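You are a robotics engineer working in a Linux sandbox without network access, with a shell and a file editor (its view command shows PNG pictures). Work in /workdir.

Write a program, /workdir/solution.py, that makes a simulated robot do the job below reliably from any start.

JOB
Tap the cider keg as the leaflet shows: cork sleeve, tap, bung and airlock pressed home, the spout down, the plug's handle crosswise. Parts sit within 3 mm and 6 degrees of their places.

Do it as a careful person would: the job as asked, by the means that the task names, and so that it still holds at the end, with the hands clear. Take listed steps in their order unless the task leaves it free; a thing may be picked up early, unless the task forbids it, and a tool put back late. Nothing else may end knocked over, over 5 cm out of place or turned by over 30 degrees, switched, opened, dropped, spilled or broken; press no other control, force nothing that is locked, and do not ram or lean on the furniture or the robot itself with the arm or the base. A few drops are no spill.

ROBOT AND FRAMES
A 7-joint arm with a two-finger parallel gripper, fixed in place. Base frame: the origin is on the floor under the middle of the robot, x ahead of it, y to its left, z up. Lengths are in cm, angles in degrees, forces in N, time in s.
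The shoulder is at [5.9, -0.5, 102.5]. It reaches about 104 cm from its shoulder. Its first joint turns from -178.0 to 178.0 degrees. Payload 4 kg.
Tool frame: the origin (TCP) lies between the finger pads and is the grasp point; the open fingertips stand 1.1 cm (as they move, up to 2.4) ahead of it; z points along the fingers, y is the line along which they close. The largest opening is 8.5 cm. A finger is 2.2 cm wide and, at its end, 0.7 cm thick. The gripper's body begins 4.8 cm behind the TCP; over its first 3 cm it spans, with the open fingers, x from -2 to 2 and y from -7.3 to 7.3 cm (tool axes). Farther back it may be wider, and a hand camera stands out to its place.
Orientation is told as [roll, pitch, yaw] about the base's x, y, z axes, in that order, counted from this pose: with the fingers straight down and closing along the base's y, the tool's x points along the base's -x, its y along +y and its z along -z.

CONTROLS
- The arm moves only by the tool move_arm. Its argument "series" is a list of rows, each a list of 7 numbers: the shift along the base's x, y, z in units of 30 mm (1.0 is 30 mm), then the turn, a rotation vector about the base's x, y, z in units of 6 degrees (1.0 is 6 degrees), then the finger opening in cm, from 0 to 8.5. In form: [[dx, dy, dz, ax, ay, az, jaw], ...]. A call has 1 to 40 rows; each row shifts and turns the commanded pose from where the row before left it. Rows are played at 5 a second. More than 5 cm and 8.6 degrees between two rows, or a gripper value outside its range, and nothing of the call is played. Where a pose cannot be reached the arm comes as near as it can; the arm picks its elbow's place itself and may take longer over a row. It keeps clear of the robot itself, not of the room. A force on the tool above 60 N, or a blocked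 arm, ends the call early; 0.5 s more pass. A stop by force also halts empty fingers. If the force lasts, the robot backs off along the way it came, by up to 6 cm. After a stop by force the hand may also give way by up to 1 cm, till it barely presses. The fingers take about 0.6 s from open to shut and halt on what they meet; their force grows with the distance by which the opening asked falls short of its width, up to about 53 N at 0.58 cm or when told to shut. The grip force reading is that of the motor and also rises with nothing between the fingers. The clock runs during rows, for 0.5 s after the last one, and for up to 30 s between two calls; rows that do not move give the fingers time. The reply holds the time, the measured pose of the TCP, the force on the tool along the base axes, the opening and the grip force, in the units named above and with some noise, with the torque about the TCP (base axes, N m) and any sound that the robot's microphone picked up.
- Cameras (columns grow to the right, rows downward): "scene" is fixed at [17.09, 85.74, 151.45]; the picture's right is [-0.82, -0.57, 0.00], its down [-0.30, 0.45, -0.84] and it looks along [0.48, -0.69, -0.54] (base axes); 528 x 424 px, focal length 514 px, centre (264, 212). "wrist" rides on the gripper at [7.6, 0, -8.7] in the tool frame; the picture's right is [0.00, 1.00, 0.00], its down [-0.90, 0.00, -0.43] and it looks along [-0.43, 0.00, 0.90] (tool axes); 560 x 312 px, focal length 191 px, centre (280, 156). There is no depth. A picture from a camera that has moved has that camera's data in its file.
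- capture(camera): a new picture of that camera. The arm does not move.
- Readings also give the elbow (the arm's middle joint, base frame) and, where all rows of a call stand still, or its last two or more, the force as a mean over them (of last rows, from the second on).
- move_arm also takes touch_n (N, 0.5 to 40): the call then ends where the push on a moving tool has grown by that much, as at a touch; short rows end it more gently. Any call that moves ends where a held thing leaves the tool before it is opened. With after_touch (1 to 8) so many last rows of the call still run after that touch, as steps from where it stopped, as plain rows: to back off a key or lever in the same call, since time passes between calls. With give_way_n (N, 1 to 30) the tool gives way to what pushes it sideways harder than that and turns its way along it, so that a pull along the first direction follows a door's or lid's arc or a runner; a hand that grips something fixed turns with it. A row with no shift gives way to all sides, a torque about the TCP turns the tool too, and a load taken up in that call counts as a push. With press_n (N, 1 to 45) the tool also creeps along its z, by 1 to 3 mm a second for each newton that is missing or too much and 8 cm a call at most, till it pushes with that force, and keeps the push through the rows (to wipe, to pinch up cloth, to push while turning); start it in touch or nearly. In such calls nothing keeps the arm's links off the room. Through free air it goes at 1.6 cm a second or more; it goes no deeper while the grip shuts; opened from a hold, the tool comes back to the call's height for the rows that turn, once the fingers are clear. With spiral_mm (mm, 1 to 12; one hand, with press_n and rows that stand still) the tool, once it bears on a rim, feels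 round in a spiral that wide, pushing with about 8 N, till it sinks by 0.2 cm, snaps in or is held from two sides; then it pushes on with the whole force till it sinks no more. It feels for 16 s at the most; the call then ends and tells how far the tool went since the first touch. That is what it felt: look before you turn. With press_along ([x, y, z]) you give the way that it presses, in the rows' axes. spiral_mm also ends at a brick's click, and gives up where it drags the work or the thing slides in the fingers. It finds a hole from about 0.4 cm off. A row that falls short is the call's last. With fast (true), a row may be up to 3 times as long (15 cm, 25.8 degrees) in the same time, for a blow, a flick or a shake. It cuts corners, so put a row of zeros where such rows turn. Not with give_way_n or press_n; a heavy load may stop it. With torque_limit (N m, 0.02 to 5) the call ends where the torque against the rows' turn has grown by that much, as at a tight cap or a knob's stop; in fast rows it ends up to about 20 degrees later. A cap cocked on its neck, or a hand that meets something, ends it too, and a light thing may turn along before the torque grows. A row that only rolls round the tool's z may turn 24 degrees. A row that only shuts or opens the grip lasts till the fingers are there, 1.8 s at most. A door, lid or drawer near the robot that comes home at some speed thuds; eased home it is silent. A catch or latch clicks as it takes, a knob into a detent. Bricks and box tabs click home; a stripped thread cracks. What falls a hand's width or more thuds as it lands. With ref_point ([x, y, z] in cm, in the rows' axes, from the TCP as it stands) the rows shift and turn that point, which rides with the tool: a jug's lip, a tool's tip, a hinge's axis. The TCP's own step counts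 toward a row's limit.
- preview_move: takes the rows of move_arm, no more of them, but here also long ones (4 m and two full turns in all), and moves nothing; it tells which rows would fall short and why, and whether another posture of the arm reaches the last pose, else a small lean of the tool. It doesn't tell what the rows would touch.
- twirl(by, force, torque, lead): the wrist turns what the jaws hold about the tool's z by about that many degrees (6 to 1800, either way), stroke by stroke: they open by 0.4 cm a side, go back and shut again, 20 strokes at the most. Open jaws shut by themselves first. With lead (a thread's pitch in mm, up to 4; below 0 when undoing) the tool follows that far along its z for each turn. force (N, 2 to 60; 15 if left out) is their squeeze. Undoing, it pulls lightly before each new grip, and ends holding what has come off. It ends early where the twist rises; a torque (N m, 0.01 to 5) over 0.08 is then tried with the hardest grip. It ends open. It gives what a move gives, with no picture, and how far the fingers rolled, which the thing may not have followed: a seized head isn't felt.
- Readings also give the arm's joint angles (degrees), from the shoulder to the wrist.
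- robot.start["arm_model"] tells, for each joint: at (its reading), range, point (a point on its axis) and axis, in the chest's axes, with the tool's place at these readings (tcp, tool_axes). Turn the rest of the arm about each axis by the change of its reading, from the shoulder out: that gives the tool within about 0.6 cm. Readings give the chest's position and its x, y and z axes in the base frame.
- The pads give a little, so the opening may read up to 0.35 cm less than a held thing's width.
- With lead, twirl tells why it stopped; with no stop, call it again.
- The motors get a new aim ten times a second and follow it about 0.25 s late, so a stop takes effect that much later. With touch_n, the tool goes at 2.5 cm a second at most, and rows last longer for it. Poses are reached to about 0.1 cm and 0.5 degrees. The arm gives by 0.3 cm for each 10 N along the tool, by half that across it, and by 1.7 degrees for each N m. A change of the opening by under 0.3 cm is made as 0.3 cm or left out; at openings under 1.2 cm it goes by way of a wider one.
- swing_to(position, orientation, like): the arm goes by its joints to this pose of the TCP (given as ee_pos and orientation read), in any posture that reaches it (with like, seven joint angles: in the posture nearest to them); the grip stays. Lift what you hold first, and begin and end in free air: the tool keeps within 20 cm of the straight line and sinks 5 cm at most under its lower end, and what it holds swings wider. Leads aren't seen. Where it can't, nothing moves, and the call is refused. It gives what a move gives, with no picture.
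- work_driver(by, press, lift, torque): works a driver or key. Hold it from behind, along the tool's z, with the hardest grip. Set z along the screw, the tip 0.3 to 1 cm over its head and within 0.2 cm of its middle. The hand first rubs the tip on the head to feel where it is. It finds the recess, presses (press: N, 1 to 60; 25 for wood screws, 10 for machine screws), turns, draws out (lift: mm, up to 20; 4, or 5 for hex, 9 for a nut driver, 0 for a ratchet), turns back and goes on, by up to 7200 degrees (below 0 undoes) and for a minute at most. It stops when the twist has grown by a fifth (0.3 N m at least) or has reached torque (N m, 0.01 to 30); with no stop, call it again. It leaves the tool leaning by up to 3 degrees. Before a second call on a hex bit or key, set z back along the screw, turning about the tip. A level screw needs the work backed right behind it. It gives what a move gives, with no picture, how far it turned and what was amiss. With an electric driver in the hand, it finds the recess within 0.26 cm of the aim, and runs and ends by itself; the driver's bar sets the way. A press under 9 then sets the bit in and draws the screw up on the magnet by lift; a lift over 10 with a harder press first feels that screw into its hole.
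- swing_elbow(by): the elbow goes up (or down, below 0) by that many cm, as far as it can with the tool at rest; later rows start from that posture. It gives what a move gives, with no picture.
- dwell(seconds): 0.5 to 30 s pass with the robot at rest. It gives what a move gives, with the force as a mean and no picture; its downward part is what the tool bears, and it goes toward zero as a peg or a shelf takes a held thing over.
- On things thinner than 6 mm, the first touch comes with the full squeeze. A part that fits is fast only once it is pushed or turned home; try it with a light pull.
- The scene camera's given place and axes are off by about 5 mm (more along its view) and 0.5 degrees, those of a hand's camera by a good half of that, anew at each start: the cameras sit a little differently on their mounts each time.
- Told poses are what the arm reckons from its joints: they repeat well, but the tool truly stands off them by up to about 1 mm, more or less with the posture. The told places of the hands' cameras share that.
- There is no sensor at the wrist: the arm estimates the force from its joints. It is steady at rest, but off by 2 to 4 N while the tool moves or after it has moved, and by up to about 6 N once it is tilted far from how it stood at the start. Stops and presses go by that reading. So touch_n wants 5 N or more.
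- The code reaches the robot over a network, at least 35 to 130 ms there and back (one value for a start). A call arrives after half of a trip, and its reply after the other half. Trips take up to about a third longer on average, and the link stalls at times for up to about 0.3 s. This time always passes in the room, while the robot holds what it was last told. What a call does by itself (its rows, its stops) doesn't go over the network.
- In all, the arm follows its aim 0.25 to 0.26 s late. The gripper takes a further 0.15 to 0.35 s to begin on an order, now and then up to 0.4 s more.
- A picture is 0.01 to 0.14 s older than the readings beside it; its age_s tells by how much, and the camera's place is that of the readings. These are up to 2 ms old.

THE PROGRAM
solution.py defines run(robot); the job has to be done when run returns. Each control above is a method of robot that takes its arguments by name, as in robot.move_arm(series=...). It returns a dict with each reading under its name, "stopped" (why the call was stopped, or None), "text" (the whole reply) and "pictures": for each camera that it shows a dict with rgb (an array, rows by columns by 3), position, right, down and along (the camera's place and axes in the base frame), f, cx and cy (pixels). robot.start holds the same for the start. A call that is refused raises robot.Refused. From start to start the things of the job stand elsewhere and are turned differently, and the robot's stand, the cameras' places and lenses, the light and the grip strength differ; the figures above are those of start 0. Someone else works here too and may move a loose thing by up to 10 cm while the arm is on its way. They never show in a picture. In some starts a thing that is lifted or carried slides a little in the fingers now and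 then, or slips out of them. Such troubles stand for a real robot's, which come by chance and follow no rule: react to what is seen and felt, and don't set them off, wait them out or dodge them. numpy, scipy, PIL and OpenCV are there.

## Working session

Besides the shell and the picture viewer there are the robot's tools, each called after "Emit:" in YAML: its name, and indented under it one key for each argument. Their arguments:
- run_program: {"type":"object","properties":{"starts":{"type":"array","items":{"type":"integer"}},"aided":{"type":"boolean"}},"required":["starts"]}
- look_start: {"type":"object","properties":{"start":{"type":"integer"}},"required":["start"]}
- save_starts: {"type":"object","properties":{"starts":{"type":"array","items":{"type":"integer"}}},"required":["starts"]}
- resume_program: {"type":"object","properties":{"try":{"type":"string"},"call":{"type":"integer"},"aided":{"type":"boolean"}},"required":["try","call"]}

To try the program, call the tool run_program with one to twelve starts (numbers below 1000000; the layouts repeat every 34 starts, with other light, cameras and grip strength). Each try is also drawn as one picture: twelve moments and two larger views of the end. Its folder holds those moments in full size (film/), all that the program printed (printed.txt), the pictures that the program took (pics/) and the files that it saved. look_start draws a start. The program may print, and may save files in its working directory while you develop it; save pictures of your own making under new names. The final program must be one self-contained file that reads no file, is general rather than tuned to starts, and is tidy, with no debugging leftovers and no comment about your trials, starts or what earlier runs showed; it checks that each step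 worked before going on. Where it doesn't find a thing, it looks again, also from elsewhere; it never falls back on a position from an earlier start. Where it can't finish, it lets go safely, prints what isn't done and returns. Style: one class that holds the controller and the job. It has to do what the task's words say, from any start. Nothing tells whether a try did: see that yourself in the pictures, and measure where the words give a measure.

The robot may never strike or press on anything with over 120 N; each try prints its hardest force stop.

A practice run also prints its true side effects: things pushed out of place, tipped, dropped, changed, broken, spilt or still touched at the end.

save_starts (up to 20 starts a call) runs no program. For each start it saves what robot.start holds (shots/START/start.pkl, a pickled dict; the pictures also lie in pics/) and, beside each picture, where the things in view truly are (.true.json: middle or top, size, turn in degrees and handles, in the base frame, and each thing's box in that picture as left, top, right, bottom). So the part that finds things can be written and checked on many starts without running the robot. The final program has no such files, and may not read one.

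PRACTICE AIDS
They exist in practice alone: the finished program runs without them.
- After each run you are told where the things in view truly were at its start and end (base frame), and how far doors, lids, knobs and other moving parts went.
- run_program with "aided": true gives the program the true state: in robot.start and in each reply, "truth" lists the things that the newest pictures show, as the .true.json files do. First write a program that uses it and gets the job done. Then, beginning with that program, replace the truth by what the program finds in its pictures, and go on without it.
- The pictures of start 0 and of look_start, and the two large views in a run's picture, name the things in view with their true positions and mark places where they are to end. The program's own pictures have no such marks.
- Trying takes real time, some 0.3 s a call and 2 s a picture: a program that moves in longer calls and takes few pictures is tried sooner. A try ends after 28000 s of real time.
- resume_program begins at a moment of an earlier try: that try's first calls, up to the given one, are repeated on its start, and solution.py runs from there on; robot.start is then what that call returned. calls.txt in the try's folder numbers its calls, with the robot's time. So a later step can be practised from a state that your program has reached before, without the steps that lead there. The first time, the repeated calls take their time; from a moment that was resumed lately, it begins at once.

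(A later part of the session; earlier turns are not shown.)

```bash
python /tmp/brief.py '014_*'
```

```text
===== 014_start0
fit sleeve @27 t54
   plan 6.47 [ 0.26  0.03 -0.97] 3.22
   in hand sleeve shift [-0.04  0.04  0.09] turn [0.54 4.96 2.01] None err [ 0.02  0.06 -0.03]
   aim [ 0.02 -0.01  0.  ]      #44 w3.20 rel [-0.03  0.05  0.25] F [-0.6 -1.   0. ] stopped in row 10: the force on the tool changed b
     #52 w3.20 rel [-0.01  0.05  0.08] F [  0.78  -0.51 -24.9 ]  snap
     inspect {out=[-0.    0.02  0.03] turn=[-0.12  0.43  0.  ] support=0.86} 
fit tap @72 t139
   plan 2.70 [ 0.26  0.01 -0.97] 2.62
   aim [ 0.01 -0.    0.02]      #94 w2.61 rel [ 0.01 -0.09 -0.02] F [ 2.21  0.7  -0.98]
     #95 w2.61 rel [-0.05 -0.14 -0.11] F [-0.87 -1.49 -4.51]  snap
     inspect {out=[-0.07 -0.01  0.06] turn=[ 0.32 -0.46 -0.27] support=0.65} 
fit plug @110 t201
   plan 2.47 [-0.12  0.23 -0.96] 3.95
   aim [-0.03 -0.03 -0.02]      #133 w4.02 rel [-0.05 -0.09  1.64] F [ 1.29  0.91 -2.3 ] stopped in row 9: the force on the tool changed by
     #141 w4.02 rel [-0.06 -0.01 -0.25] F [  1.7   -3.21 -23.12]
     inspect {out=[-0.12 -0.01  0.37] turn=[ 1.06  0.02 -0.11] support=0.78} 
fit bung @154 t270
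   plan 4.08 [-0.01  0.01 -1.  ] 4.00
   aim [-0.04  0.05 -0.1 ]      #175 w4.02 rel [-0.03 -0.04 -0.02] F [-0.7 -1.2 -2.6]
     #180 w4.02 rel [ 0.02 -0.07 -0.39] F [  2.31  -0.91 -24.8 ]
     inspect {out=[-0.02 -0.06 -0.04] turn=[ 1.63 -0.28  0.  ] support=0.81} 
   > press bung @192 t329
     #197 w0.00 f [ 0.  -1.8  7.9]
     #222 w0.00 f [-0.6 -1.7 25.3]
     inspect {out=[-0.01  0.03 -0.05] turn=[-4.33 -0.41  0.  ] support=0.86} 
fit airlock @235 t386
   plan 2.64 [-0.04 -0.25 -0.97] 3.30
   aim [0.06 0.04 0.05]      #256 w3.39 rel [-0.04  0.12  0.18] F [-1.54  0.55 -5.97]
     #264 w3.39 rel [0.01 0.13 0.05] F [ -1.18   1.02 -26.79]  snap
     inspect {out=[-0.01 -0.11  0.41] turn=[4.56 0.05 0.  ] support=0.67} 
===== 014_start35
fit sleeve @20 t28
   plan 5.95 [ 0.24 -0.04 -0.97] 3.22
   aim [ 0.03 -0.01  0.03]      #39 w3.20 rel [-0.03 -0.03  0.21] F [ 1.6 -1.8 -6.8]
     #44 w3.20 rel [-0.04  0.02  0.06] F [  0.4   -2.81 -24.4 ]  snap
     inspect {out=[0.03 0.07 0.06] turn=[-0.05 -0.39 -0.  ] support=0.80} 
fit tap @63 t109
   plan 4.43 [ 0.  0. -1.] 2.62
   aim [-0.03  0.03 -0.05]      #86 w2.59 rel [-0.   -0.07  0.03] F [-1.11 -2.3  -1.69]
     #87 w2.59 rel [-0.01 -0.09 -0.07] F [ 0.58 -1.   -3.7 ]  snap
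     inspect {out=[-0.05 -0.    0.01] turn=[ 0.05  0.85 -1.03] support=0.58} 
fit plug @100 t179
   RAISE the hand cannot get at the plug
   RAISE the hand cannot get at the plug
fit plug @101 t179
   RAISE the hand cannot get at the plug
   RAISE the hand cannot get at the plug
fit plug @102 t179
   RAISE the hand cannot get at the plug
   RAISE the hand cannot get at the plug
fit plug @103 t179
   RAISE the hand cannot get at the plug
   RAISE the hand cannot get at the plug
fit plug @104 t179
   RAISE the hand cannot get at the plug
   RAISE the hand cannot get at the plug
fit plug @105 t179
   RAISE the hand cannot get at the plug
   RAISE the hand cannot get at the plug
   Traceback (most recent call last):
===== 014_start36
fit sleeve @23 t34
   plan 6.41 [ 0.23  0.08 -0.97] 3.22
   < pick False cpu 0.1
   > find sleeve @27 t61
   plan 6.42 [ 0.24 -0.02 -0.97] 3.22
   in hand sleeve shift [-0.25  0.1   0.37] turn [0.22 1.85 1.  ] None err [-0.1   0.19  0.02]
   aim [ 0.01  0.04 -0.03]      #54 w2.96 rel [-0.1   0.19  0.55] F [ 1.5 -2.6 -0.7] stopped in row 9: the force on the tool changed by
     #62 w2.96 rel [-0.15  0.24  0.32] F [ -0.85  -4.21 -28.2 ]  snap
     inspect {out=[-0.02  0.1   0.08] turn=[ 0.3  -0.23 -0.  ] support=0.61} 
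fit tap @79 t139
   plan 3.00 [ 0.26  0.06 -0.96] 2.62
   in hand tap shift [-0.18  0.14  0.61] turn [ 1.37  1.79 -0.52] None err [-0.19  0.16  0.09]
   aim [-0.02  0.04 -0.04]      #101 w2.60 rel [ 0.03 -0.03 -0.03] F [ 0.9   1.49 -1.61]
     #102 w2.60 rel [ 0.02 -0.04 -0.15] F [ 2.39  3.07 -6.02]  snap
     inspect {out=[-0.08  0.02  0.12] turn=[-0.4   0.89 -0.93] support=0.52} 
fit plug @116 t209
   plan 2.02 [ 0.07 -0.01 -1.  ] 3.95
   in hand plug shift [ 0.2   0.07 -0.12] turn [-0.32  4.79  0.81] None err [ 0.12  0.09 -0.12]
   in hand plug shift [ 0.33  0.01 -0.01] turn [-0.15 15.11 -0.3 ] None err [-0.18  0.09 -0.2 ]
   aim [ 0.1  -0.03  0.02]      #140 w4.00 rel [-0.01  0.09  2.2 ] F [ 0.28 -0.7  -0.4 ] stopped in row 6: the force on the tool changed by
     #141 w4.00 rel [0.01 0.04 2.19] F [ 2.1  -3.34 -9.73]
   in hand plug shift [-0.28  0.02 -0.13] turn [  0.32 -15.23   0.29] None err [ 0.06  0.12 -0.03]
   aim [ 0.03  0.   -0.01]      #146 w4.00 rel [0.18 0.02 2.4 ] F [-0.71 -0.09 -0.49] stopped in row 5: the force on the tool changed by
     #147 w4.00 rel [ 0.22 -0.02  2.39] F [  1.2   -1.63 -11.42]
   aim [ 0.01 -0.01 -0.01]      #152 w4.00 rel [0.03 0.14 2.27] F [-0.56  1.31  1.41] stopped in row 6: the force on the tool changed by
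     #154 w4.00 rel [0.03 0.07 1.93] F [  1.35  -1.73 -14.22]
     #159 w4.00 rel [-0.04  0.04  0.33] F [ -1.07  -1.31 -22.28]
     inspect {out=[0.03 0.1  0.89] turn=[-0.12 -1.66  1.44] support=0.55} 
fit bung @175 t307
   plan 4.14 [ 0.07  0.04 -1.  ] 4.00
   in hand bung shift [ 0.51 -0.03 -0.5 ] turn [-1.2   7.4  -0.03] None err [0.15 0.05 0.1 ]
   aim [-0.15  0.07  0.01]      #199 w3.72 rel [-0.04 -0.07  1.59] F [-0.9  0.5 -0.7] stopped in row 6: the force on the tool changed by
     #200 w3.72 rel [-0.01 -0.07  1.57] F [ -0.31   1.3  -10.4 ]
   in hand bung shift [-0.08 -0.05 -0.15] turn [-0.41 -6.9   0.11] None err [0.11 0.11 0.31]
   aim [ 0.06 -0.02  0.05]      #205 w3.72 rel [0.24 0.03 0.23] F [ 0.88  0.9  -5.8 ]
     #210 w3.68 rel [ 0.25 -0.03 -0.5 ] F [  1.12   1.5  -24.8 ]
     inspect {out=[-0.09 -0.08 -0.  ] turn=[5.73 0.58 0.  ] support=0.67} 
   > press bung @225 t391
     #235 w0.00 f [0.9 2.2 1.9] stopped in row 6: the force on the tool changed by
     #244 w0.00 f [ 0.   0.7 54.7]
     inspect {out=[-0.12 -0.03 -0.07] turn=[3.62 0.68 0.  ] support=0.63} 
fit airlock @256 t449
   plan 3.57 [ 0.15 -0.01 -0.99] 3.30
   aim [-0.05 -0.07  0.08]      #278 w3.16 rel [-0.04 -0.02  2.04] F [-0.    1.02  0.34] stopped in row 5: the force on the tool changed by
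     #281 w3.16 rel [-0.05  0.18  2.  ] F [ -0.81  -0.57 -10.59]
   aim [ 0.09  0.1  -0.01]      #286 w3.16 rel [ 0.13 -0.12  0.4 ] F [0.8  1.73 0.5 ] stopped in row 10: the force on the tool changed b
     #295 w3.16 rel [ 0.15 -0.25  0.13] F [  0.26  -0.26 -29.64]  snap
     inspect {out=[ 0.03 -0.03  0.02] turn=[ 2.14  0.15 -0.  ] support=0.95} 
===== 014_start38
fit sleeve @23 t37
   plan 6.46 [ 0.24  0.07 -0.97] 3.22
   aim [0.04 0.04 0.  ]      #42 w3.20 rel [-0.05  0.    0.24] F [-1.1 -3.8 -0.2] stopped in row 10: the force on the tool changed b
     #47 w3.20 rel [-0.04  0.03  0.05] F [  2.18  -3.61 -18.99]  snap
     inspect {out=[0.04 0.05 0.08] turn=[-1.08  1.08  0.  ] support=0.86} 
fit tap @65 t118
   plan 3.16 [ 0.24  0.09 -0.96] 2.62
   aim [-0.06  0.08 -0.06]      #87 w2.60 rel [-0.05  0.06  2.64] F [ 0.91  0.21 -0.48] stopped in row 5: the force on the tool changed by
     #89 w2.60 rel [-0.04 -0.1   2.62] F [  1.94  -2.61 -10.61]
   aim [ 0.    0.01 -0.07]      #94 w2.60 rel [ 0.18 -0.07  2.53] F [-0.52 -0.11  0.79] stopped in row 5: the force on the tool changed by
     #98 w2.60 rel [ 0.01 -0.1   1.65] F [-0.28 -3.38 -0.97]
     #105 w2.60 rel [-0.01 -0.12 -0.  ] F [ 0.45 -2.26 -2.43]  snap
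     inspect {out=[ 0.04 -0.07  0.  ] turn=[ 1.25 -0.98 -0.27] support=0.66} 
fit plug @116 t187
   plan 1.60 [ 0.19 -0.17 -0.97] 3.95
   aim [-0.03  0.01 -0.02]      #136 w4.00 rel [ 0.02 -0.13  2.44] F [-0.3   3.11 -3.19] stopped in row 5: the force on the tool changed by
     #138 w4.00 rel [ 0.01 -0.21  2.09] F [ -0.46   0.66 -14.5 ]
   aim [-0.01  0.   -0.04]      #143 w4.00 rel [0.2  0.05 2.44] F [ 0.69  1.01 -2.5 ] stopped in row 5: the force on the tool changed by
     #144 w4.00 rel [0.2  0.01 2.43] F [  2.54  -1.77 -10.92]
   aim [-0.02  0.02 -0.02]      #149 w4.00 rel [0.09 0.17 2.75] F [ 0.51  2.9  -1.29] stopped in row 4: the force on the tool changed by
     #150 w4.00 rel [0.09 0.15 2.73] F [  1.03  -1.35 -14.01]
   aim [ 0.02 -0.01 -0.01]      #155 w4.00 rel [-0.05  0.17  2.78] F [-0.21  0.21 -2.3 ] stopped in row 3: the force on the tool changed by
     #156 w4.00 rel [-0.04  0.14  2.76] F [  0.6   -4.64 -15.22]
   aim [ 0.02  0.02 -0.01]      #161 w4.00 rel [-0.06 -0.04  2.54] F [-1.79  0.71  0.41] stopped in row 5: the force on the tool changed by
     #163 w4.00 rel [-0.02 -0.14  2.13] F [  0.43  -1.14 -15.01]
   aim [-0.03 -0.   -0.03]      #171 w4.00 rel [-0.06 -0.18  2.59] F [ 0.2  1.1 -1.4] stopped in row 5: the force on the tool changed by
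     #172 w4.00 rel [-0.04 -0.18  2.55] F [  0.54  -1.56 -10.81]
   aim [-0.   -0.02 -0.03]      #177 w4.00 rel [ 0.14 -0.2   2.54] F [-0.1   1.21 -1.29] stopped in row 5: the force on the tool changed by
     #178 w4.00 rel [ 0.15 -0.23  2.47] F [  2.53  -1.76 -13.52]
   aim [ 0.   -0.01 -0.03]      #183 w4.00 rel [0.41 0.   2.77] F [-0.99  1.81 -0.09] stopped in row 4: the force on the tool changed by
     #184 w4.00 rel [ 0.42 -0.02  2.76] F [  1.11  -3.65 -15.02]
   aim [-0.01  0.03 -0.01]      #189 w4.00 rel [0.31 0.22 2.82] F [ 1.7   0.09 -0.71] stopped in row 4: the force on the tool changed by
     #190 w4.00 rel [0.32 0.21 2.81] F [  4.12  -4.07 -13.23]
   aim [ 0.02 -0.03  0.01]      #195 w4.00 rel [0.06 0.34 2.83] F [-0.5   1.31 -0.99] stopped in row 4: the force on the tool changed by
     #196 w4.00 rel [0.09 0.33 2.82] F [  3.43  -2.36 -13.72]
   aim [-0.    0.02  0.01]      #201 w4.00 rel [-0.08  0.34  2.84] F [-0.49  1.6   0.01] stopped in row 4: the force on the tool changed by
     #202 w4.00 rel [-0.08  0.34  2.83] F [  0.94  -1.16 -12.21]
   aim [-0.02 -0.01 -0.01]      #207 w4.00 rel [-0.36  0.23  2.86] F [ 1.9  1.1 -1.1] stopped in row 4: the force on the tool changed by
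     #208 w4.00 rel [-0.35  0.23  2.85] F [  3.43  -2.47 -12.22]
   aim [ 0.02 -0.   -0.01]      #213 w4.00 rel [-0.42 -0.04  2.89] F [ 0.9  0.9 -0.2] stopped in row 4: the force on the tool changed by
     #214 w4.00 rel [-0.41 -0.05  2.88] F [  2.54  -1.66 -12.42]
   aim [-0.01  0.01  0.02]      #219 w4.00 rel [-0.29 -0.24  2.88] F [ 0.3  0.8 -1.2] stopped in row 3: the force on the tool changed by
     #220 w4.00 rel [-0.28 -0.25  2.87] F [  2.12  -2.65 -15.52]
   aim [ 0.01 -0.   -0.01]      #225 w4.00 rel [-0.12 -0.44  2.83] F [ 1.08  0.11 -3.8 ] stopped in row 4: the force on the tool changed by
     #226 w4.00 rel [-0.11 -0.43  2.82] F [  2.53  -2.26 -13.62]
   aim [-0.01  0.03 -0.01]      #231 w4.00 rel [ 0.14 -0.38  2.82] F [-0.4   1.51 -1.69] stopped in row 4: the force on the tool changed by
     #232 w4.00 rel [ 0.15 -0.41  2.82] F [  1.22  -3.35 -14.12]
   aim [-0.02 -0.01 -0.01]      #237 w4.00 rel [ 0.26 -0.2   2.83] F [ 1.29  1.   -3.  ] stopped in row 4: the force on the tool changed by
     #238 w4.00 rel [ 0.28 -0.25  2.82] F [  2.73  -2.06 -14.02]
   RAISE the plug does not go into its hole
   RAISE the plug does not go into its hole
fit plug @240 t311
   aim [ 0.   -0.   -0.01]      #244 w4.00 rel [ 0.04 -0.12  2.55] F [-0.3   1.41 -2.59] stopped in row 5: the force on the tool changed by
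     #245 w4.00 rel [ 0.02 -0.13  2.5 ] F [  1.14  -1.16 -12.81]
   aim [-0.01  0.01 -0.01]      #250 w4.00 rel [0.26 0.03 2.8 ] F [ 0.6  0.9 -1.6] stopped in row 3: the force on the tool changed by
     #251 w4.00 rel [ 0.25 -0.    2.79] F [  1.14  -1.86 -11.61]
   aim [ 0.03 -0.01  0.01]      #256 w4.00 rel [0.11 0.15 2.87] F [ 0.7  1.4 -1. ] stopped in row 4: the force on the tool changed by
     #257 w4.00 rel [0.12 0.12 2.85] F [  1.41  -3.75 -16.02]
   aim [-0.01 -0.02 -0.01]      #262 w4.00 rel [-0.08  0.1   2.83] F [-1.1   1.71 -2.29] stopped in row 4: the force on the tool changed by
     #263 w4.00 rel [-0.08  0.08  2.81] F [  1.73  -0.85 -15.51]
   aim [-0.01  0.03 -0.01]      #268 w4.00 rel [-0.09 -0.11  2.72] F [ 0.09  0.91 -2.9 ] stopped in row 4: the force on the tool changed by
     #271 w4.00 rel [-0.06 -0.15  2.27] F [  1.03   0.15 -16.3 ]
   aim [ 0.04 -0.01 -0.02]      #277 w4.00 rel [-0.12 -0.16  2.75] F [ 0.6  0.4 -0.5] stopped in row 4: the force on the tool changed by
     #279 w4.00 rel [-0.02 -0.16  2.36] F [  2.15  -0.28 -10.11]
   aim [-0.01 -0.02  0.  ]      #284 w4.00 rel [ 0.05 -0.19  2.69] F [ 0.2 -0.  -0.2] stopped in row 5: the force on the tool changed by
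     #285 w4.00 rel [ 0.04 -0.19  2.67] F [ 2.44 -1.88 -9.72]
   aim [-0.02  0.02 -0.01]      #290 w4.00 rel [ 0.39 -0.05  2.92] F [-1.29  3.81 -1.38] stopped in row 3: the force on the tool changed by
     #291 w4.00 rel [ 0.41 -0.06  2.91] F [  0.73  -0.45 -14.41]
   aim [-0.01  0.    0.01]      #296 w4.00 rel [0.34 0.3  2.95] F [ 0.09 -0.19 -2.9 ] stopped in row 3: the force on the tool changed by
     #297 w4.00 rel [0.33 0.29 2.94] F [  0.52  -3.66 -12.82]
   aim [ 0.01 -0.01 -0.01]      #302 w4.00 rel [0.15 0.38 2.9 ] F [-0.8   0.61 -0.59] stopped in row 3: the force on the tool changed by
     #303 w4.00 rel [0.16 0.37 2.9 ] F [  0.73  -2.26 -13.11]
   aim [0.01 0.01 0.01]      #308 w4.00 rel [-0.12  0.36  3.04] F [ 0.   0.9 -0.9] stopped in row 3: the force on the tool changed by
     #309 w4.00 rel [-0.1   0.34  3.03] F [  2.02  -3.16 -13.52]
   aim [-0.01 -0.01  0.03]      #314 w4.00 rel [-0.32  0.22  3.01] F [ 2.    0.89 -1.01] stopped in row 3: the force on the tool changed by
     #315 w4.00 rel [-0.34  0.2   2.99] F [  2.81  -3.67 -14.43]
   aim [ 0.04 -0.   -0.01]      #320 w4.00 rel [-0.4   0.01  3.  ] F [-0.82 -0.18 -3.9 ] stopped in row 3: the force on the tool changed by
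     #321 w4.00 rel [-0.4  -0.    2.98] F [  0.81  -2.85 -15.81]
   aim [-0.02 -0.    0.01]      #326 w4.00 rel [-0.31 -0.22  3.  ] F [ 0.98 -0.6  -2.81] stopped in row 3: the force on the tool changed by
     #327 w4.00 rel [-0.33 -0.25  3.02] F [  1.81  -4.96 -15.72]
   aim [-0.01  0.01  0.01]      #332 w4.00 rel [-0.07 -0.47  2.97] F [ 0.29  0.41 -2.6 ] stopped in row 3: the force on the tool changed by
     #333 w4.00 rel [-0.05 -0.5   2.96] F [  1.72  -2.76 -15.92]
   aim [-0.01  0.   -0.03]      #338 w4.00 rel [ 0.14 -0.42  2.97] F [ 0.5  1.6 -2.2] stopped in row 3: the force on the tool changed by
     #339 w4.00 rel [ 0.15 -0.44  2.97] F [  1.65  -0.87 -11.91]
   aim [ 0.02 -0.02 -0.01]      #344 w4.00 rel [ 0.38 -0.27  2.91] F [-0.8   1.51 -0.99] stopped in row 4: the force on the tool changed by
     #345 w4.00 rel [ 0.39 -0.3   2.88] F [  1.43  -1.86 -14.91]
   RAISE the plug does not go into its hole
   RAISE the plug does not go into its hole
fit plug @347 t407
   aim [-0.02  0.03  0.02]      #350 w4.00 rel [-0.07 -0.03  2.83] F [ 2.11  2.79 -0.6 ] stopped in row 4: the force on the tool changed by
     #352 w4.00 rel [-0.   -0.2   2.27] F [  0.25  -0.06 -12.3 ]
   aim [-0.    0.   -0.01]      #358 w4.00 rel [ 0.31 -0.06  2.88] F [ 0.    1.91 -1.79] stopped in row 4: the force on the tool changed by
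     #359 w4.00 rel [ 0.31 -0.07  2.87] F [  0.93  -1.56 -13.51]
   aim [ 0.02 -0.   -0.  ]      #364 w4.00 rel [0.16 0.13 2.87] F [ 0.7  1.5 -0.9] stopped in row 3: the force on the tool changed by
     #365 w4.00 rel [0.17 0.12 2.86] F [  2.34  -1.07 -13.21]
   aim [-0.01 -0.02 -0.01]      #370 w4.00 rel [-0.1   0.24  2.91] F [ 0.81  1.7  -0.6 ] stopped in row 2: the force on the tool changed by
     #371 w4.00 rel [-0.1   0.21  2.89] F [  0.65  -0.67 -10.11]
   aim [ 0.   -0.01  0.01]      #376 w4.00 rel [-0.18  0.01  2.95] F [-0.72 -0.59 -2.7 ] stopped in row 4: the force on the tool changed by
     #377 w4.00 rel [-0.17  0.    2.94] F [  1.82  -2.76 -14.62]
   aim [-0.01  0.03  0.02]      #382 w4.00 rel [-0.01 -0.2   2.61] F [ 2.01  1.49 -0.1 ] stopped in row 5: the force on the tool changed by
     #384 w4.00 rel [-0.04 -0.26  2.34] F [  2.22  -3.06 -14.62]
   aim [ 0.01 -0.01 -0.01]      #389 w4.00 rel [ 0.08 -0.23  2.71] F [ 0.5  1.3 -1.1] stopped in row 4: the force on the tool changed by
     #390 w4.00 rel [ 0.08 -0.22  2.7 ] F [  1.95  -1.07 -10.81]
   aim [ 0.02  0.   -0.02]      #395 w4.00 rel [ 0.41 -0.03  2.92] F [-0.6   0.31 -1.  ] stopped in row 4: the force on the tool changed by
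     #396 w4.00 rel [ 0.43 -0.05  2.91] F [  1.32  -3.76 -13.62]
   aim [-0.01 -0.02 -0.  ]      #402 w4.00 rel [0.37 0.19 2.9 ] F [ 3.    1.99 -2.21] stopped in row 3: the force on the tool changed by
     #403 w4.00 rel [0.38 0.17 2.88] F [  3.23  -1.47 -14.22]
   aim [-0.02 -0.    0.01]      #408 w4.00 rel [0.13 0.28 2.94] F [ 0.89 -1.2  -1.61] stopped in row 4: the force on the tool changed by
     #409 w4.00 rel [0.13 0.3  2.93] F [  0.64  -1.76 -12.31]
   aim [ 0.03  0.03 -0.01]      #414 w4.00 rel [-0.15  0.39  2.96] F [-0.61  0.21 -1.6 ] stopped in row 2: the force on the tool changed by
     #415 w4.00 rel [-0.14  0.38  2.94] F [  1.23  -2.36 -12.81]
   aim [-0.04 -0.    0.02]      #420 w4.00 rel [-0.31  0.27  2.97] F [-0.21  1.01 -2.3 ] stopped in row 3: the force on the tool changed by
     #421 w4.00 rel [-0.31  0.27  2.96] F [  1.23  -1.76 -14.41]
   aim [ 0.01  0.02 -0.01]      #426 w4.00 rel [-0.35 -0.06  3.07] F [ 1.2  2.3 -1.9] stopped in row 3: the force on the tool changed by
     #427 w4.00 rel [-0.35 -0.07  3.05] F [  1.42  -2.86 -14.72]
   aim [-0.01 -0.03 -0.02]      #432 w4.00 rel [-0.33 -0.16  3.03] F [-0.71  0.11 -1.4 ] stopped in row 3: the force on the tool changed by
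     #433 w4.00 rel [-0.32 -0.19  3.01] F [  1.81  -4.06 -15.52]
   aim [ 0.01 -0.01 -0.01]      #438 w4.00 rel [-0.18 -0.42  3.03] F [-0.4   1.11 -2.19] stopped in row 3: the force on the tool changed by
     #439 w4.00 rel [-0.15 -0.45  3.01] F [  3.2   -3.36 -17.43]
   aim [-0.    0.03  0.  ]      #444 w4.00 rel [ 0.19 -0.37  2.99] F [ 1.3  2.5 -1.9] stopped in row 4: the force on the tool changed by
     #445 w4.00 rel [ 0.19 -0.39  2.96] F [  1.55  -0.57 -11.61]
   aim [-0.   -0.01  0.02]      #450 w4.00 rel [ 0.32 -0.17  2.88] F [ 0.5  1.2 -0.2] stopped in row 4: the force on the tool changed by
     #451 w4.00 rel [ 0.38 -0.21  2.87] F [  2.61  -3.96 -17.02]
   RAISE the plug does not go into its hole
   RAISE the plug does not go into its hole
fit plug @453 t501
   aim [0.01 0.   0.01]      #456 w4.00 rel [ 0.03 -0.06  2.66] F [ 1.4  0.8 -1.6] stopped in row 5: the force on the tool changed by
     #459 w4.00 rel [ 0.01 -0.14  2.23] F [  1.53   0.04 -15.31]
   aim [-0.01 -0.01 -0.01]      #464 w4.00 rel [ 0.2  -0.02  2.77] F [ 0.2  0.6 -1.3] stopped in row 3: the force on the tool changed by
     #465 w4.00 rel [ 0.2  -0.03  2.76] F [ 1.35 -1.18 -9.21]
   aim [-0.02  0.01 -0.  ]      #470 w4.00 rel [0.09 0.12 2.88] F [-0.9   1.51 -0.99] stopped in row 4: the force on the tool changed by
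     #471 w4.00 rel [0.11 0.1  2.86] F [  1.63  -2.46 -13.62]
   aim [ 0.03 -0.01  0.01]      #476 w4.00 rel [-0.12  0.17  2.86] F [ 0.81  1.8  -0.6 ] stopped in row 3: the force on the tool changed by
     #477 w4.00 rel [-0.09  0.14  2.84] F [  2.14  -0.87 -12.51]
   aim [ 0.02 -0.01 -0.  ]      #482 w4.00 rel [-0.2  -0.03  2.9 ] F [-0.1  1.4 -0.5] stopped in row 4: the force on the tool changed by
     #483 w4.00 rel [-0.19 -0.05  2.88] F [  1.92  -2.66 -16.02]
   aim [-0.01  0.01  0.  ]      #488 w4.00 rel [-0.09 -0.2   2.69] F [ 0.3  0.9 -0.8] stopped in row 5: the force on the tool changed by
     #489 w4.00 rel [-0.08 -0.22  2.62] F [  0.94  -1.57 -12.01]
   aim [-0.    0.01  0.  ]      #494 w4.00 rel [ 0.04 -0.22  2.56] F [ 0.59 -0.1  -1.7 ] stopped in row 5: the force on the tool changed by
     #495 w4.00 rel [ 0.04 -0.27  2.51] F [  4.72  -3.47 -14.93]
   aim [ 0.   -0.04 -0.03]      #500 w4.00 rel [ 0.43 -0.02  2.83] F [ 2.11  2.19 -0.9 ] stopped in row 4: the force on the tool changed by
     #501 w4.00 rel [ 0.45 -0.06  2.82] F [  3.42  -2.57 -14.82]
   aim [-0.02  0.04  0.01]      #506 w4.00 rel [0.32 0.21 2.86] F [ 0.5 -0.1 -0.9] stopped in row 4: the force on the tool changed by
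     #507 w4.00 rel [0.34 0.19 2.85] F [  2.83  -4.07 -13.43]
   aim [ 0.02 -0.03  0.02]      #512 w4.00 rel [0.14 0.33 2.89] F [1.31 3.5  0.01] stopped in row 3: the force on the tool changed by
     #513 w4.00 rel [0.17 0.32 2.89] F [  3.15  -0.37 -12.81]
   aim [0.01 0.03 0.01]      #518 w4.00 rel [-0.16  0.42  2.93] F [ 0.59  1.31 -2.8 ] stopped in row 3: the force on the tool changed by
     #519 w4.00 rel [-0.15  0.37  2.92] F [  0.93  -3.15 -15.51]
   aim [-0.   -0.02 -0.  ]      #524 w4.00 rel [-0.31  0.26  2.9 ] F [ 2.1   0.4  -1.21] stopped in row 3: the force on the tool changed by
     #525 w4.00 rel [-0.29  0.25  2.89] F [  3.55  -1.58 -11.32]
   aim [-0.01 -0.    0.02]      #530 w4.00 rel [-0.39 -0.04  2.96] F [ 1.29  0.81 -3.3 ] stopped in row 3: the force on the tool changed by
     #531 w4.00 rel [-0.4  -0.05  2.95] F [  2.74  -1.27 -13.32]
   aim [ 0.01 -0.    0.01]      #536 w4.00 rel [-0.32 -0.21  2.94] F [ 0.99 -1.1  -2.51] stopped in row 3: the force on the tool changed by
     #537 w4.00 rel [-0.34 -0.23  2.93] F [  2.13  -3.36 -13.72]
   aim [ 0.01  0.02 -0.01]      #542 w4.00 rel [-0.17 -0.47  2.93] F [ 0.59 -0.1  -1.9 ] stopped in row 4: the force on the tool changed by
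     #543 w4.00 rel [-0.15 -0.49  2.93] F [  2.45  -1.47 -11.71]
   aim [ 0.    0.01 -0.  ]      #548 w4.00 rel [ 0.16 -0.39  2.9 ] F [-0.71  0.91 -2.39] stopped in row 4: the force on the tool changed by
     #549 w4.00 rel [ 0.16 -0.42  2.89] F [ -0.17  -2.65 -14.41]
   aim [-0.02 -0.02 -0.01]      #554 w4.00 rel [ 0.35 -0.24  2.8 ] F [ 1.5  0.9 -1. ] stopped in row 4: the force on the tool changed by
     #555 w4.00 rel [ 0.35 -0.26  2.79] F [  2.53  -3.47 -13.92]
   RAISE the plug does not go into its hole
   RAISE the plug does not go into its hole
fit plug @557 t594
   aim [ 0.01 -0.01  0.01]      #560 w4.00 rel [-0.01  0.03  2.85] F [ 0.   0.9 -0.2] stopped in row 3: the force on the tool changed by
     #563 w4.00 rel [ 0.05 -0.22  2.28] F [  1.73  -2.46 -15.41]
   aim [-0.   -0.    0.01]      #568 w4.00 rel [ 0.02 -0.07  2.6 ] F [ 3.59  1.4  -3.01] stopped in row 4: the force on the tool changed by
     #569 w4.00 rel [ 0.01 -0.08  2.57] F [  4.05  -0.78 -12.12]
   aim [ 0.01  0.01 -0.01]      #574 w4.00 rel [0.1  0.23 2.74] F [-1.11 -0.19 -1.8 ] stopped in row 3: the force on the tool changed by
     #575 w4.00 rel [0.11 0.21 2.73] F [  0.73  -3.86 -12.32]
   aim [-0.03 -0.01  0.01]      #580 w4.00 rel [-0.05  0.14  2.83] F [ 2.11  3.79 -0.8 ] stopped in row 3: the force on the tool changed by
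     #581 w4.00 rel [-0.03  0.1   2.82] F [  3.64  -0.67 -14.02]
   aim [ 0.03  0.04 -0.  ]      #586 w4.00 rel [-0.24  0.03  2.9 ] F [ 0.89 -0.9  -2.51] stopped in row 3: the force on the tool changed by
     #587 w4.00 rel [-0.24  0.    2.88] F [  1.02  -3.96 -14.52]
   aim [-0.   -0.04  0.  ]      #592 w4.00 rel [-0.05 -0.12  2.59] F [ 0.   1.2 -0.6] stopped in row 5: the force on the tool changed by
     #594 w4.00 rel [-0.05 -0.23  2.21] F [  0.94  -1.26 -14.01]
   aim [-0.02  0.   -0.02]      #599 w4.00 rel [ 0.07 -0.21  2.61] F [ 1.41  3.1  -1.4 ] stopped in row 5: the force on the tool changed by
     #600 w4.00 rel [ 0.03 -0.25  2.5 ] F [  4.24  -0.27 -14.72]
   aim [ 0.02 -0.01 -0.  ]      #605 w4.00 rel [0.42 0.01 2.91] F [ 0.9  1.3 -2.3] stopped in row 4: the force on the tool changed by
     #606 w4.00 rel [ 0.43 -0.07  2.89] F [  3.32  -2.97 -14.92]
   aim [0.   0.02 0.  ]      #611 w4.00 rel [0.37 0.17 2.94] F [-0.6   1.31 -1.99] stopped in row 3: the force on the tool changed by
     #612 w4.00 rel [0.36 0.16 2.91] F [  1.43  -1.76 -14.11]
   aim [ 0.01  0.01 -0.  ]      #617 w4.00 rel [0.13 0.29 2.93] F [ 0.8  1.2 -1.3] stopped in row 4: the force on the tool changed by
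     #618 w4.00 rel [0.14 0.28 2.92] F [  2.05  -0.88 -11.11]
   aim [-0.01 -0.    0.03]      #623 w4.00 rel [-0.14  0.36  2.95] F [ 1.   1.7 -1.6] stopped in row 3: the force on the tool changed by
     #624 w4.00 rel [-0.11  0.33  2.94] F [  3.03  -2.47 -14.22]
   aim [-0.01 -0.01 -0.  ]      #629 w4.00 rel [-0.33  0.28  2.97] F [ 0.8  1.5 -2.2] stopped in row 3: the force on the tool changed by
     #630 w4.00 rel [-0.33  0.26  2.96] F [  1.62  -3.26 -14.92]
   aim [-0.03 -0.    0.01]      #635 w4.00 rel [-0.38  0.    2.9 ] F [-0.7   1.01 -1.99] stopped in row 3: the force on the tool changed by
     #636 w4.00 rel [-0.37 -0.02  2.89] F [  0.74  -1.66 -13.91]
   aim [0.05 0.   0.  ]      #641 w4.00 rel [-0.35 -0.28  2.94] F [ 2.21  2.19 -1.2 ] stopped in row 3: the force on the tool changed by
     #642 w4.00 rel [-0.35 -0.29  2.92] F [  3.04  -1.27 -14.42]
   aim [-0.   -0.   -0.01]      #647 w4.00 rel [-0.08 -0.37  2.81] F [-0.4  0.  -1.1] stopped in row 4: the force on the tool changed by
     #649 w4.00 rel [-0.09 -0.26  2.58] F [  1.24  -1.67 -13.21]
   aim [-0.02 -0.01 -0.01]      #654 w4.00 rel [ 0.14 -0.41  2.8 ] F [ 0.79 -0.4  -1.8 ] stopped in row 3: the force on the tool changed by
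     #655 w4.00 rel [ 0.15 -0.42  2.8 ] F [  2.14  -2.78 -11.32]
   aim [ 0.01  0.04 -0.02]      #660 w4.00 rel [ 0.38 -0.26  2.63] F [ 0.5   2.7  -1.89] stopped in row 5: the force on the tool changed by
     #661 w4.00 rel [ 0.39 -0.29  2.62] F [  1.66   0.73 -11.7 ]
   RAISE the plug does not go into its hole
   RAISE the plug does not go into its hole
fit plug @663 t690
   aim [-0.01  0.    0.01]      #667 w4.00 rel [ 0.06 -0.04  2.92] F [-1.6   0.51 -0.79] stopped in row 4: the force on the tool changed by
     #668 w4.00 rel [ 0.07 -0.05  2.9 ] F [  1.23  -3.77 -13.62]
   aim [ 0.01 -0.03 -0.02]      #673 w4.00 rel [ 0.27 -0.08  2.84] F [-0.21  0.01 -1.6 ] stopped in row 3: the force on the tool changed by
     #674 w4.00 rel [ 0.26 -0.08  2.83] F [  2.02  -3.07 -15.62]
   aim [-0.01  0.    0.02]      #679 w4.00 rel [0.12 0.24 2.8 ] F [-0.49  3.01 -0.99] stopped in row 3: the force on the tool changed by
     #680 w4.00 rel [0.14 0.21 2.79] F [  1.46   0.53 -11.1 ]
   aim [ 0.04 -0.02 -0.01]      #685 w4.00 rel [-0.15  0.14  2.83] F [-0.5   2.31 -3.19] stopped in row 3: the force on the tool changed by
     #686 w4.00 rel [-0.13  0.1   2.81] F [  0.12  -2.16 -15.61]
   aim [-0.02  0.01  0.  ]      #691 w4.00 rel [-0.14 -0.04  2.88] F [ 0.9  1.9 -1.4] stopped in row 3: the force on the tool changed by
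     #692 w4.00 rel [-0.14 -0.05  2.87] F [  1.33  -1.76 -15.51]
   aim [ 0.01  0.   -0.01]      #697 w4.00 rel [-0.08 -0.13  2.63] F [-0.69  1.9  -0.39] stopped in row 4: the force on the tool changed by
     #699 w4.00 rel [-0.02 -0.2   2.3 ] F [  0.06   1.33 -11.1 ]
   aim [ 0.02  0.   -0.01]      #704 w4.00 rel [ 0.06 -0.19  2.67] F [ 0.18 -0.59 -3.  ] stopped in row 5: the force on the tool changed by
     #706 w4.00 rel [ 0.04 -0.2   2.32] F [  2.13  -2.17 -14.81]
   aim [-0.03  0.    0.01]      #711 w4.00 rel [ 0.4  -0.03  2.85] F [ 0.39  1.51 -3.1 ] stopped in row 3: the force on the tool changed by
     #712 w4.00 rel [ 0.41 -0.05  2.84] F [  0.54  -1.27 -13.21]
   aim [ 0.01 -0.01 -0.01]      #717 w4.00 rel [0.33 0.23 2.87] F [ 2.09  0.7  -3.01] stopped in row 3: the force on the tool changed by
     #718 w4.00 rel [0.35 0.2  2.86] F [  4.33  -3.09 -13.63]
   aim [ 0.03 -0.   -0.  ]      #723 w4.00 rel [0.18 0.39 2.94] F [ 0.79  1.1  -2.5 ] stopped in row 3: the force on the tool changed by
     #724 w4.00 rel [0.18 0.37 2.92] F [  1.81  -3.87 -16.92]
   aim [-0.02 -0.01  0.02]      #729 w4.00 rel [-0.03  0.33  2.94] F [-0.1   1.41 -2.  ] stopped in row 4: the force on the tool changed by
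     #730 w4.00 rel [-0.03  0.32  2.92] F [  0.43  -1.97 -14.51]
   aim [ 0.01 -0.    0.04]      #735 w4.00 rel [-0.29  0.21  2.92] F [-1.21 -0.59 -0.6 ] stopped in row 4: the force on the tool changed by
     #736 w4.00 rel [-0.27  0.2   2.91] F [  2.33  -2.78 -13.12]
   aim [-0.01  0.02 -0.  ]      #741 w4.00 rel [-0.42 -0.    2.87] F [ 1.09 -1.3  -1.81] stopped in row 4: the force on the tool changed by
     #742 w4.00 rel [-0.41 -0.01  2.86] F [  2.82  -4.08 -13.82]
   aim [-0.01 -0.01  0.01]      #747 w4.00 rel [-0.27 -0.29  2.85] F [ 0.3  1.6 -0.9] stopped in row 4: the force on the tool changed by
     #748 w4.00 rel [-0.26 -0.29  2.84] F [  2.63  -1.78 -14.82]
   aim [-0.01 -0.01  0.  ]      #753 w4.00 rel [-0.16 -0.44  2.81] F [-0.1 -0.3 -0.8] stopped in row 3: the force on the tool changed by
     #754 w4.00 rel [-0.14 -0.45  2.8 ] F [  1.44  -2.38 -10.91]
   aim [ 0.02  0.03 -0.03]      #759 w4.00 rel [ 0.22 -0.39  2.59] F [-1.1   1.41 -1.89] stopped in row 5: the force on the tool changed by
     #760 w4.00 rel [ 0.22 -0.42  2.58] F [ -0.76  -1.56 -13.5 ]
   aim [-0.02 -0.01  0.  ]      #765 w4.00 rel [ 0.33 -0.18  2.5 ] F [ 1.09 -0.1  -1.2 ] stopped in row 5: the force on the tool changed by
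     #766 w4.00 rel [ 0.33 -0.2   2.49] F [  1.14  -2.88 -10.91]
   RAISE the plug does not go into its hole
   RAISE the plug does not go into its hole
   Traceback (most recent call last):/tmp/brief.py:13: DeprecationWarning: 'count' is passed as positional argument
  elif t.startswith('#') and (nx.startswith(('> push','> ease')) or re.search(r'snap|thud|click|crack|left the',t)): print('    ',re.sub(r'\[[^\]]*\] w','w',t,1)[:130])
```

```bash
cd /workdir/runs && sed -i "s/'w',t,1)/'w',t,count=1)/" /tmp/brief.py; f(){ awk -v a=$2 -v b=$3 '{t=$1; if (t ~ /^#/){n=substr(t,2)+0; if(n>=a && n<=b) print}}' $1/log.txt | sed 's/^ *//' | cut -c1-105; }; echo plug0; f 014_start0 132 141; echo bung0; f 014_start0 174 180; f 014_start0 196 208; f 014_start0 220 224; echo plug36; f 014_start36 151 160; echo bung36;  f 014_start36 204 210; f 014_start36 234 245; grep -o '"name": "[^"]*"' ../shots/0/pics/*scene*.true.json | sort | uniq | head -20; cat ../start0/pics/000_scene.json | head -c 900
```

```text
plug0
#132 [52.8  -2.12 91.55] w4.02 rel [-0.04  0.03  3.02] F [ 1.09  0.41 -1.2 ]   
#133 [52.91 -2.13 90.17] w4.02 rel [-0.05 -0.09  1.64] F [ 1.29  0.91 -2.3 ] stopped in row 9: the force 
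#134 [52.91 -2.13 90.14] w4.02 rel [-0.05 -0.09  1.61] F [  1.35  -0.86 -11.21]   
#135 [52.91 -2.13 89.86] w4.02 rel [-0.05 -0.1   1.34] F [  1.44  -0.35 -13.41]   
#136 [52.93 -2.13 89.56] w4.02 rel [-0.05 -0.12  1.03] F [  0.74  -1.95 -14.21]   
#137 [52.87 -2.12 89.29] w4.02 rel [-0.05 -0.07  0.77] F [  1.44  -2.65 -13.82]   
#138 [52.86 -2.13 88.82] w4.02 rel [-0.05 -0.06  0.3 ] F [  0.74  -0.85 -12.71]   
#139 [52.83 -2.12 88.67] w4.02 rel [-0.04 -0.04  0.15] F [  1.13  -2.44 -16.51]   
#140 [52.82 -2.13 88.44] w4.02 rel [-0.06 -0.03 -0.08] F [  1.72  -3.43 -18.82]   
#141 [52.78 -2.13 88.27] w4.02 rel [-0.06 -0.01 -0.25] F [  1.7   -3.21 -23.12]   
bung0
#174 [ 69.46  -2.03 100.68] w4.02 rel [-0.02  0.06  2.06] F [-0.2 -0.2 -2.3]   
#175 [69.44 -2.12 98.6 ] w4.02 rel [-0.03 -0.04 -0.02] F [-0.7 -1.2 -2.6]   
#176 [69.43 -2.12 98.47] w4.02 rel [-0.01 -0.05 -0.15] F [ 0.9 -0.6 -8.1]   
#177 [69.43 -2.12 98.47] w4.02 rel [-0.01 -0.05 -0.15] F [  1.7  -0.5 -13.3]   
#178 [69.42 -2.12 98.46] w4.02 rel [-0.   -0.05 -0.16] F [ -0.69  -0.41 -17.7 ]   
#179 [69.41 -2.13 98.45] w4.02 rel [-0.   -0.06 -0.17] F [  1.01  -0.41 -22.7 ]   
#180 [69.42 -2.14 98.23] w4.02 rel [ 0.02 -0.07 -0.39] F [  2.31  -0.91 -24.8 ]   
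#196 [ 69.33  -2.09 100.57] w0.00 f [ 1.3 -1.4  2.4]   
#197 [69.42 -1.96 99.87] w0.00 f [ 0.  -1.8  7.9]   
#198 [69.41 -1.95 99.87] w0.00 f [ 0.9 -1.8 12.5]   
#199 [69.41 -1.95 99.87] w0.00 f [-0.1 -1.7 17.4]   
#200 [69.39 -1.95 99.87] w0.00 f [ 0.8 -1.2 22.5]   
#201 [69.39 -1.95 99.87] w0.00 f [-0.5 -1.3 27.6]   
#202 [69.38 -1.95 99.87] w0.00 f [ 0.2 -0.8 31.8]   
#203 [69.37 -1.95 99.87] w0.00 f [-0.8 -0.5 36.6]   
#204 [69.36 -1.92 99.87] w0.00 f [-0.8 -1.4 41. ]   
#205 [69.35 -1.92 99.87] w0.00 f [-0.6 -1.  46.1]   
#206 [69.34 -1.91 99.87] w0.00 f [-0.4 -1.8 50.7]   
#207 [69.43 -1.91 99.88] w0.00 f [-0.8  0.3  4.5] stopped in row 2: the arm was blocked (hand on som  
#208 [69.46 -1.8  99.87] w0.00 f [0. 0. 9.]   
#220 [69.4  -1.67 99.89] w0.00 f [-1.3 -1.3 17.6]   
#221 [69.39 -1.67 99.89] w0.00 f [-0.7 -0.7 22.1]   
#222 [69.38 -1.67 99.89] w0.00 f [-0.6 -1.7 25.3]   
#223 [69.08 -1.64 99.88] w0.00 f [ 2.8 -2.1  4.2]   
#224 [ 68.94  -1.66 102.18] w0.00 f [ 0.3 -1.3  0.7]   
plug36
#151 [33.06 22.9  90.51] w4.00 rel [-0.02  0.13  2.99] F [-1.39  0.22  0.72]   
#152 [33.05 22.96 89.8 ] w4.00 rel [0.03 0.14 2.27] F [-0.56  1.31  1.41] stopped in row 6: the force on 
#153 [33.11 22.97 89.5 ] w4.00 rel [0.04 0.08 1.97] F [ 0.49  0.09 -6.71]   
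#154 [33.12 22.96 89.45] w4.00 rel [0.03 0.07 1.93] F [  1.35  -1.73 -14.22]   
#155 [33.14 22.94 89.11] w4.00 rel [0.01 0.05 1.59] F [ -0.16  -1.41 -14.8 ]   
#156 [33.12 22.92 88.79] w4.00 rel [-0.01  0.06  1.27] F [ -0.66  -0.41 -15.89]   
#157 [33.13 22.9  88.33] w4.00 rel [-0.04  0.05  0.81] F [ -1.25  -0.2  -15.58]   
#158 [33.13 22.92 88.01] w4.00 rel [-0.03  0.05  0.49] F [ -1.37  -0.2  -16.68]   
#159 [33.14 22.92 87.86] w4.00 rel [-0.04  0.04  0.33] F [ -1.07  -1.31 -22.28]   
#160 [33.05 22.91 88.51] w4.00 rel [-0.03  0.13  0.98] F [-4.53  5.07  6.77]   
bung36
#204 [ 49.    22.97 100.49] w3.72 rel [ 0.16 -0.07  2.13] F [ 0.   0.8 -0.4]   
#205 [49.09 23.07 98.59] w3.72 rel [0.24 0.03 0.23] F [ 0.88  0.9  -5.8 ]   
#206 [49.08 23.07 98.59] w3.72 rel [0.23 0.02 0.23] F [  1.96   2.8  -12.21]   
#207 [49.08 23.06 98.58] w3.72 rel [0.24 0.02 0.22] F [  2.14   1.5  -18.41]   
#208 [49.06 23.06 98.57] w3.72 rel [0.24 0.01 0.21] F [  2.12   1.5  -24.31]   
#209 [49.05 23.06 98.55] w3.72 rel [0.25 0.01 0.2 ] F [  1.8    2.6  -30.41]   
#210 [49.05 23.   97.85] w3.68 rel [ 0.25 -0.03 -0.5 ] F [  1.12   1.5  -24.8 ]   
#234 [ 49.13  23.05 100.78] w0.00 f [ 1.5  2.4 -0.6]   
#235 [49.21 23.03 99.95] w0.00 f [0.9 2.2 1.9] stopped in row 6: the force on the tool changed by  
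#236 [49.24 23.08 99.95] w0.00 f [1.3 1.1 5.5]   
#237 [49.23 23.07 99.95] w0.00 f [ 0.6  0.6 11.8]   
#238 [49.23 23.06 99.94] w0.00 f [-1.4  1.  18.2]   
#239 [49.21 23.04 99.95] w0.00 f [ 0.3  1.7 23.9]   
#240 [49.2  23.04 99.95] w0.00 f [-0.6  1.2 30.1]   
#241 [49.19 23.03 99.95] w0.00 f [-0.1  1.2 36.2]   
#242 [49.18 23.02 99.95] w0.00 f [-0.2  1.  42.7]   
#243 [49.18 23.02 99.95] w0.00 f [-1.8  0.2 48.9]   
#244 [49.16 23.   99.95] w0.00 f [ 0.   0.7 54.7]   
#245 [ 48.42  22.6  100.77] w0.00 f [ 1.7  2.1 -2.2]   
"name": "cork sleeve"
"name": "tap plug"
"name": "white airlock"
"name": "wooden bung"
"name": "wooden tap"
{"position": [17.09, 85.74, 151.45], "right": [-0.825, -0.5651, 0.0], "down": [-0.305, 0.4453, -0.8418], "along": [0.4757, -0.6945, -0.5398], "f": 513.5, "cx": 264.0, "cy": 212.0, "age_s": 0.09}
```

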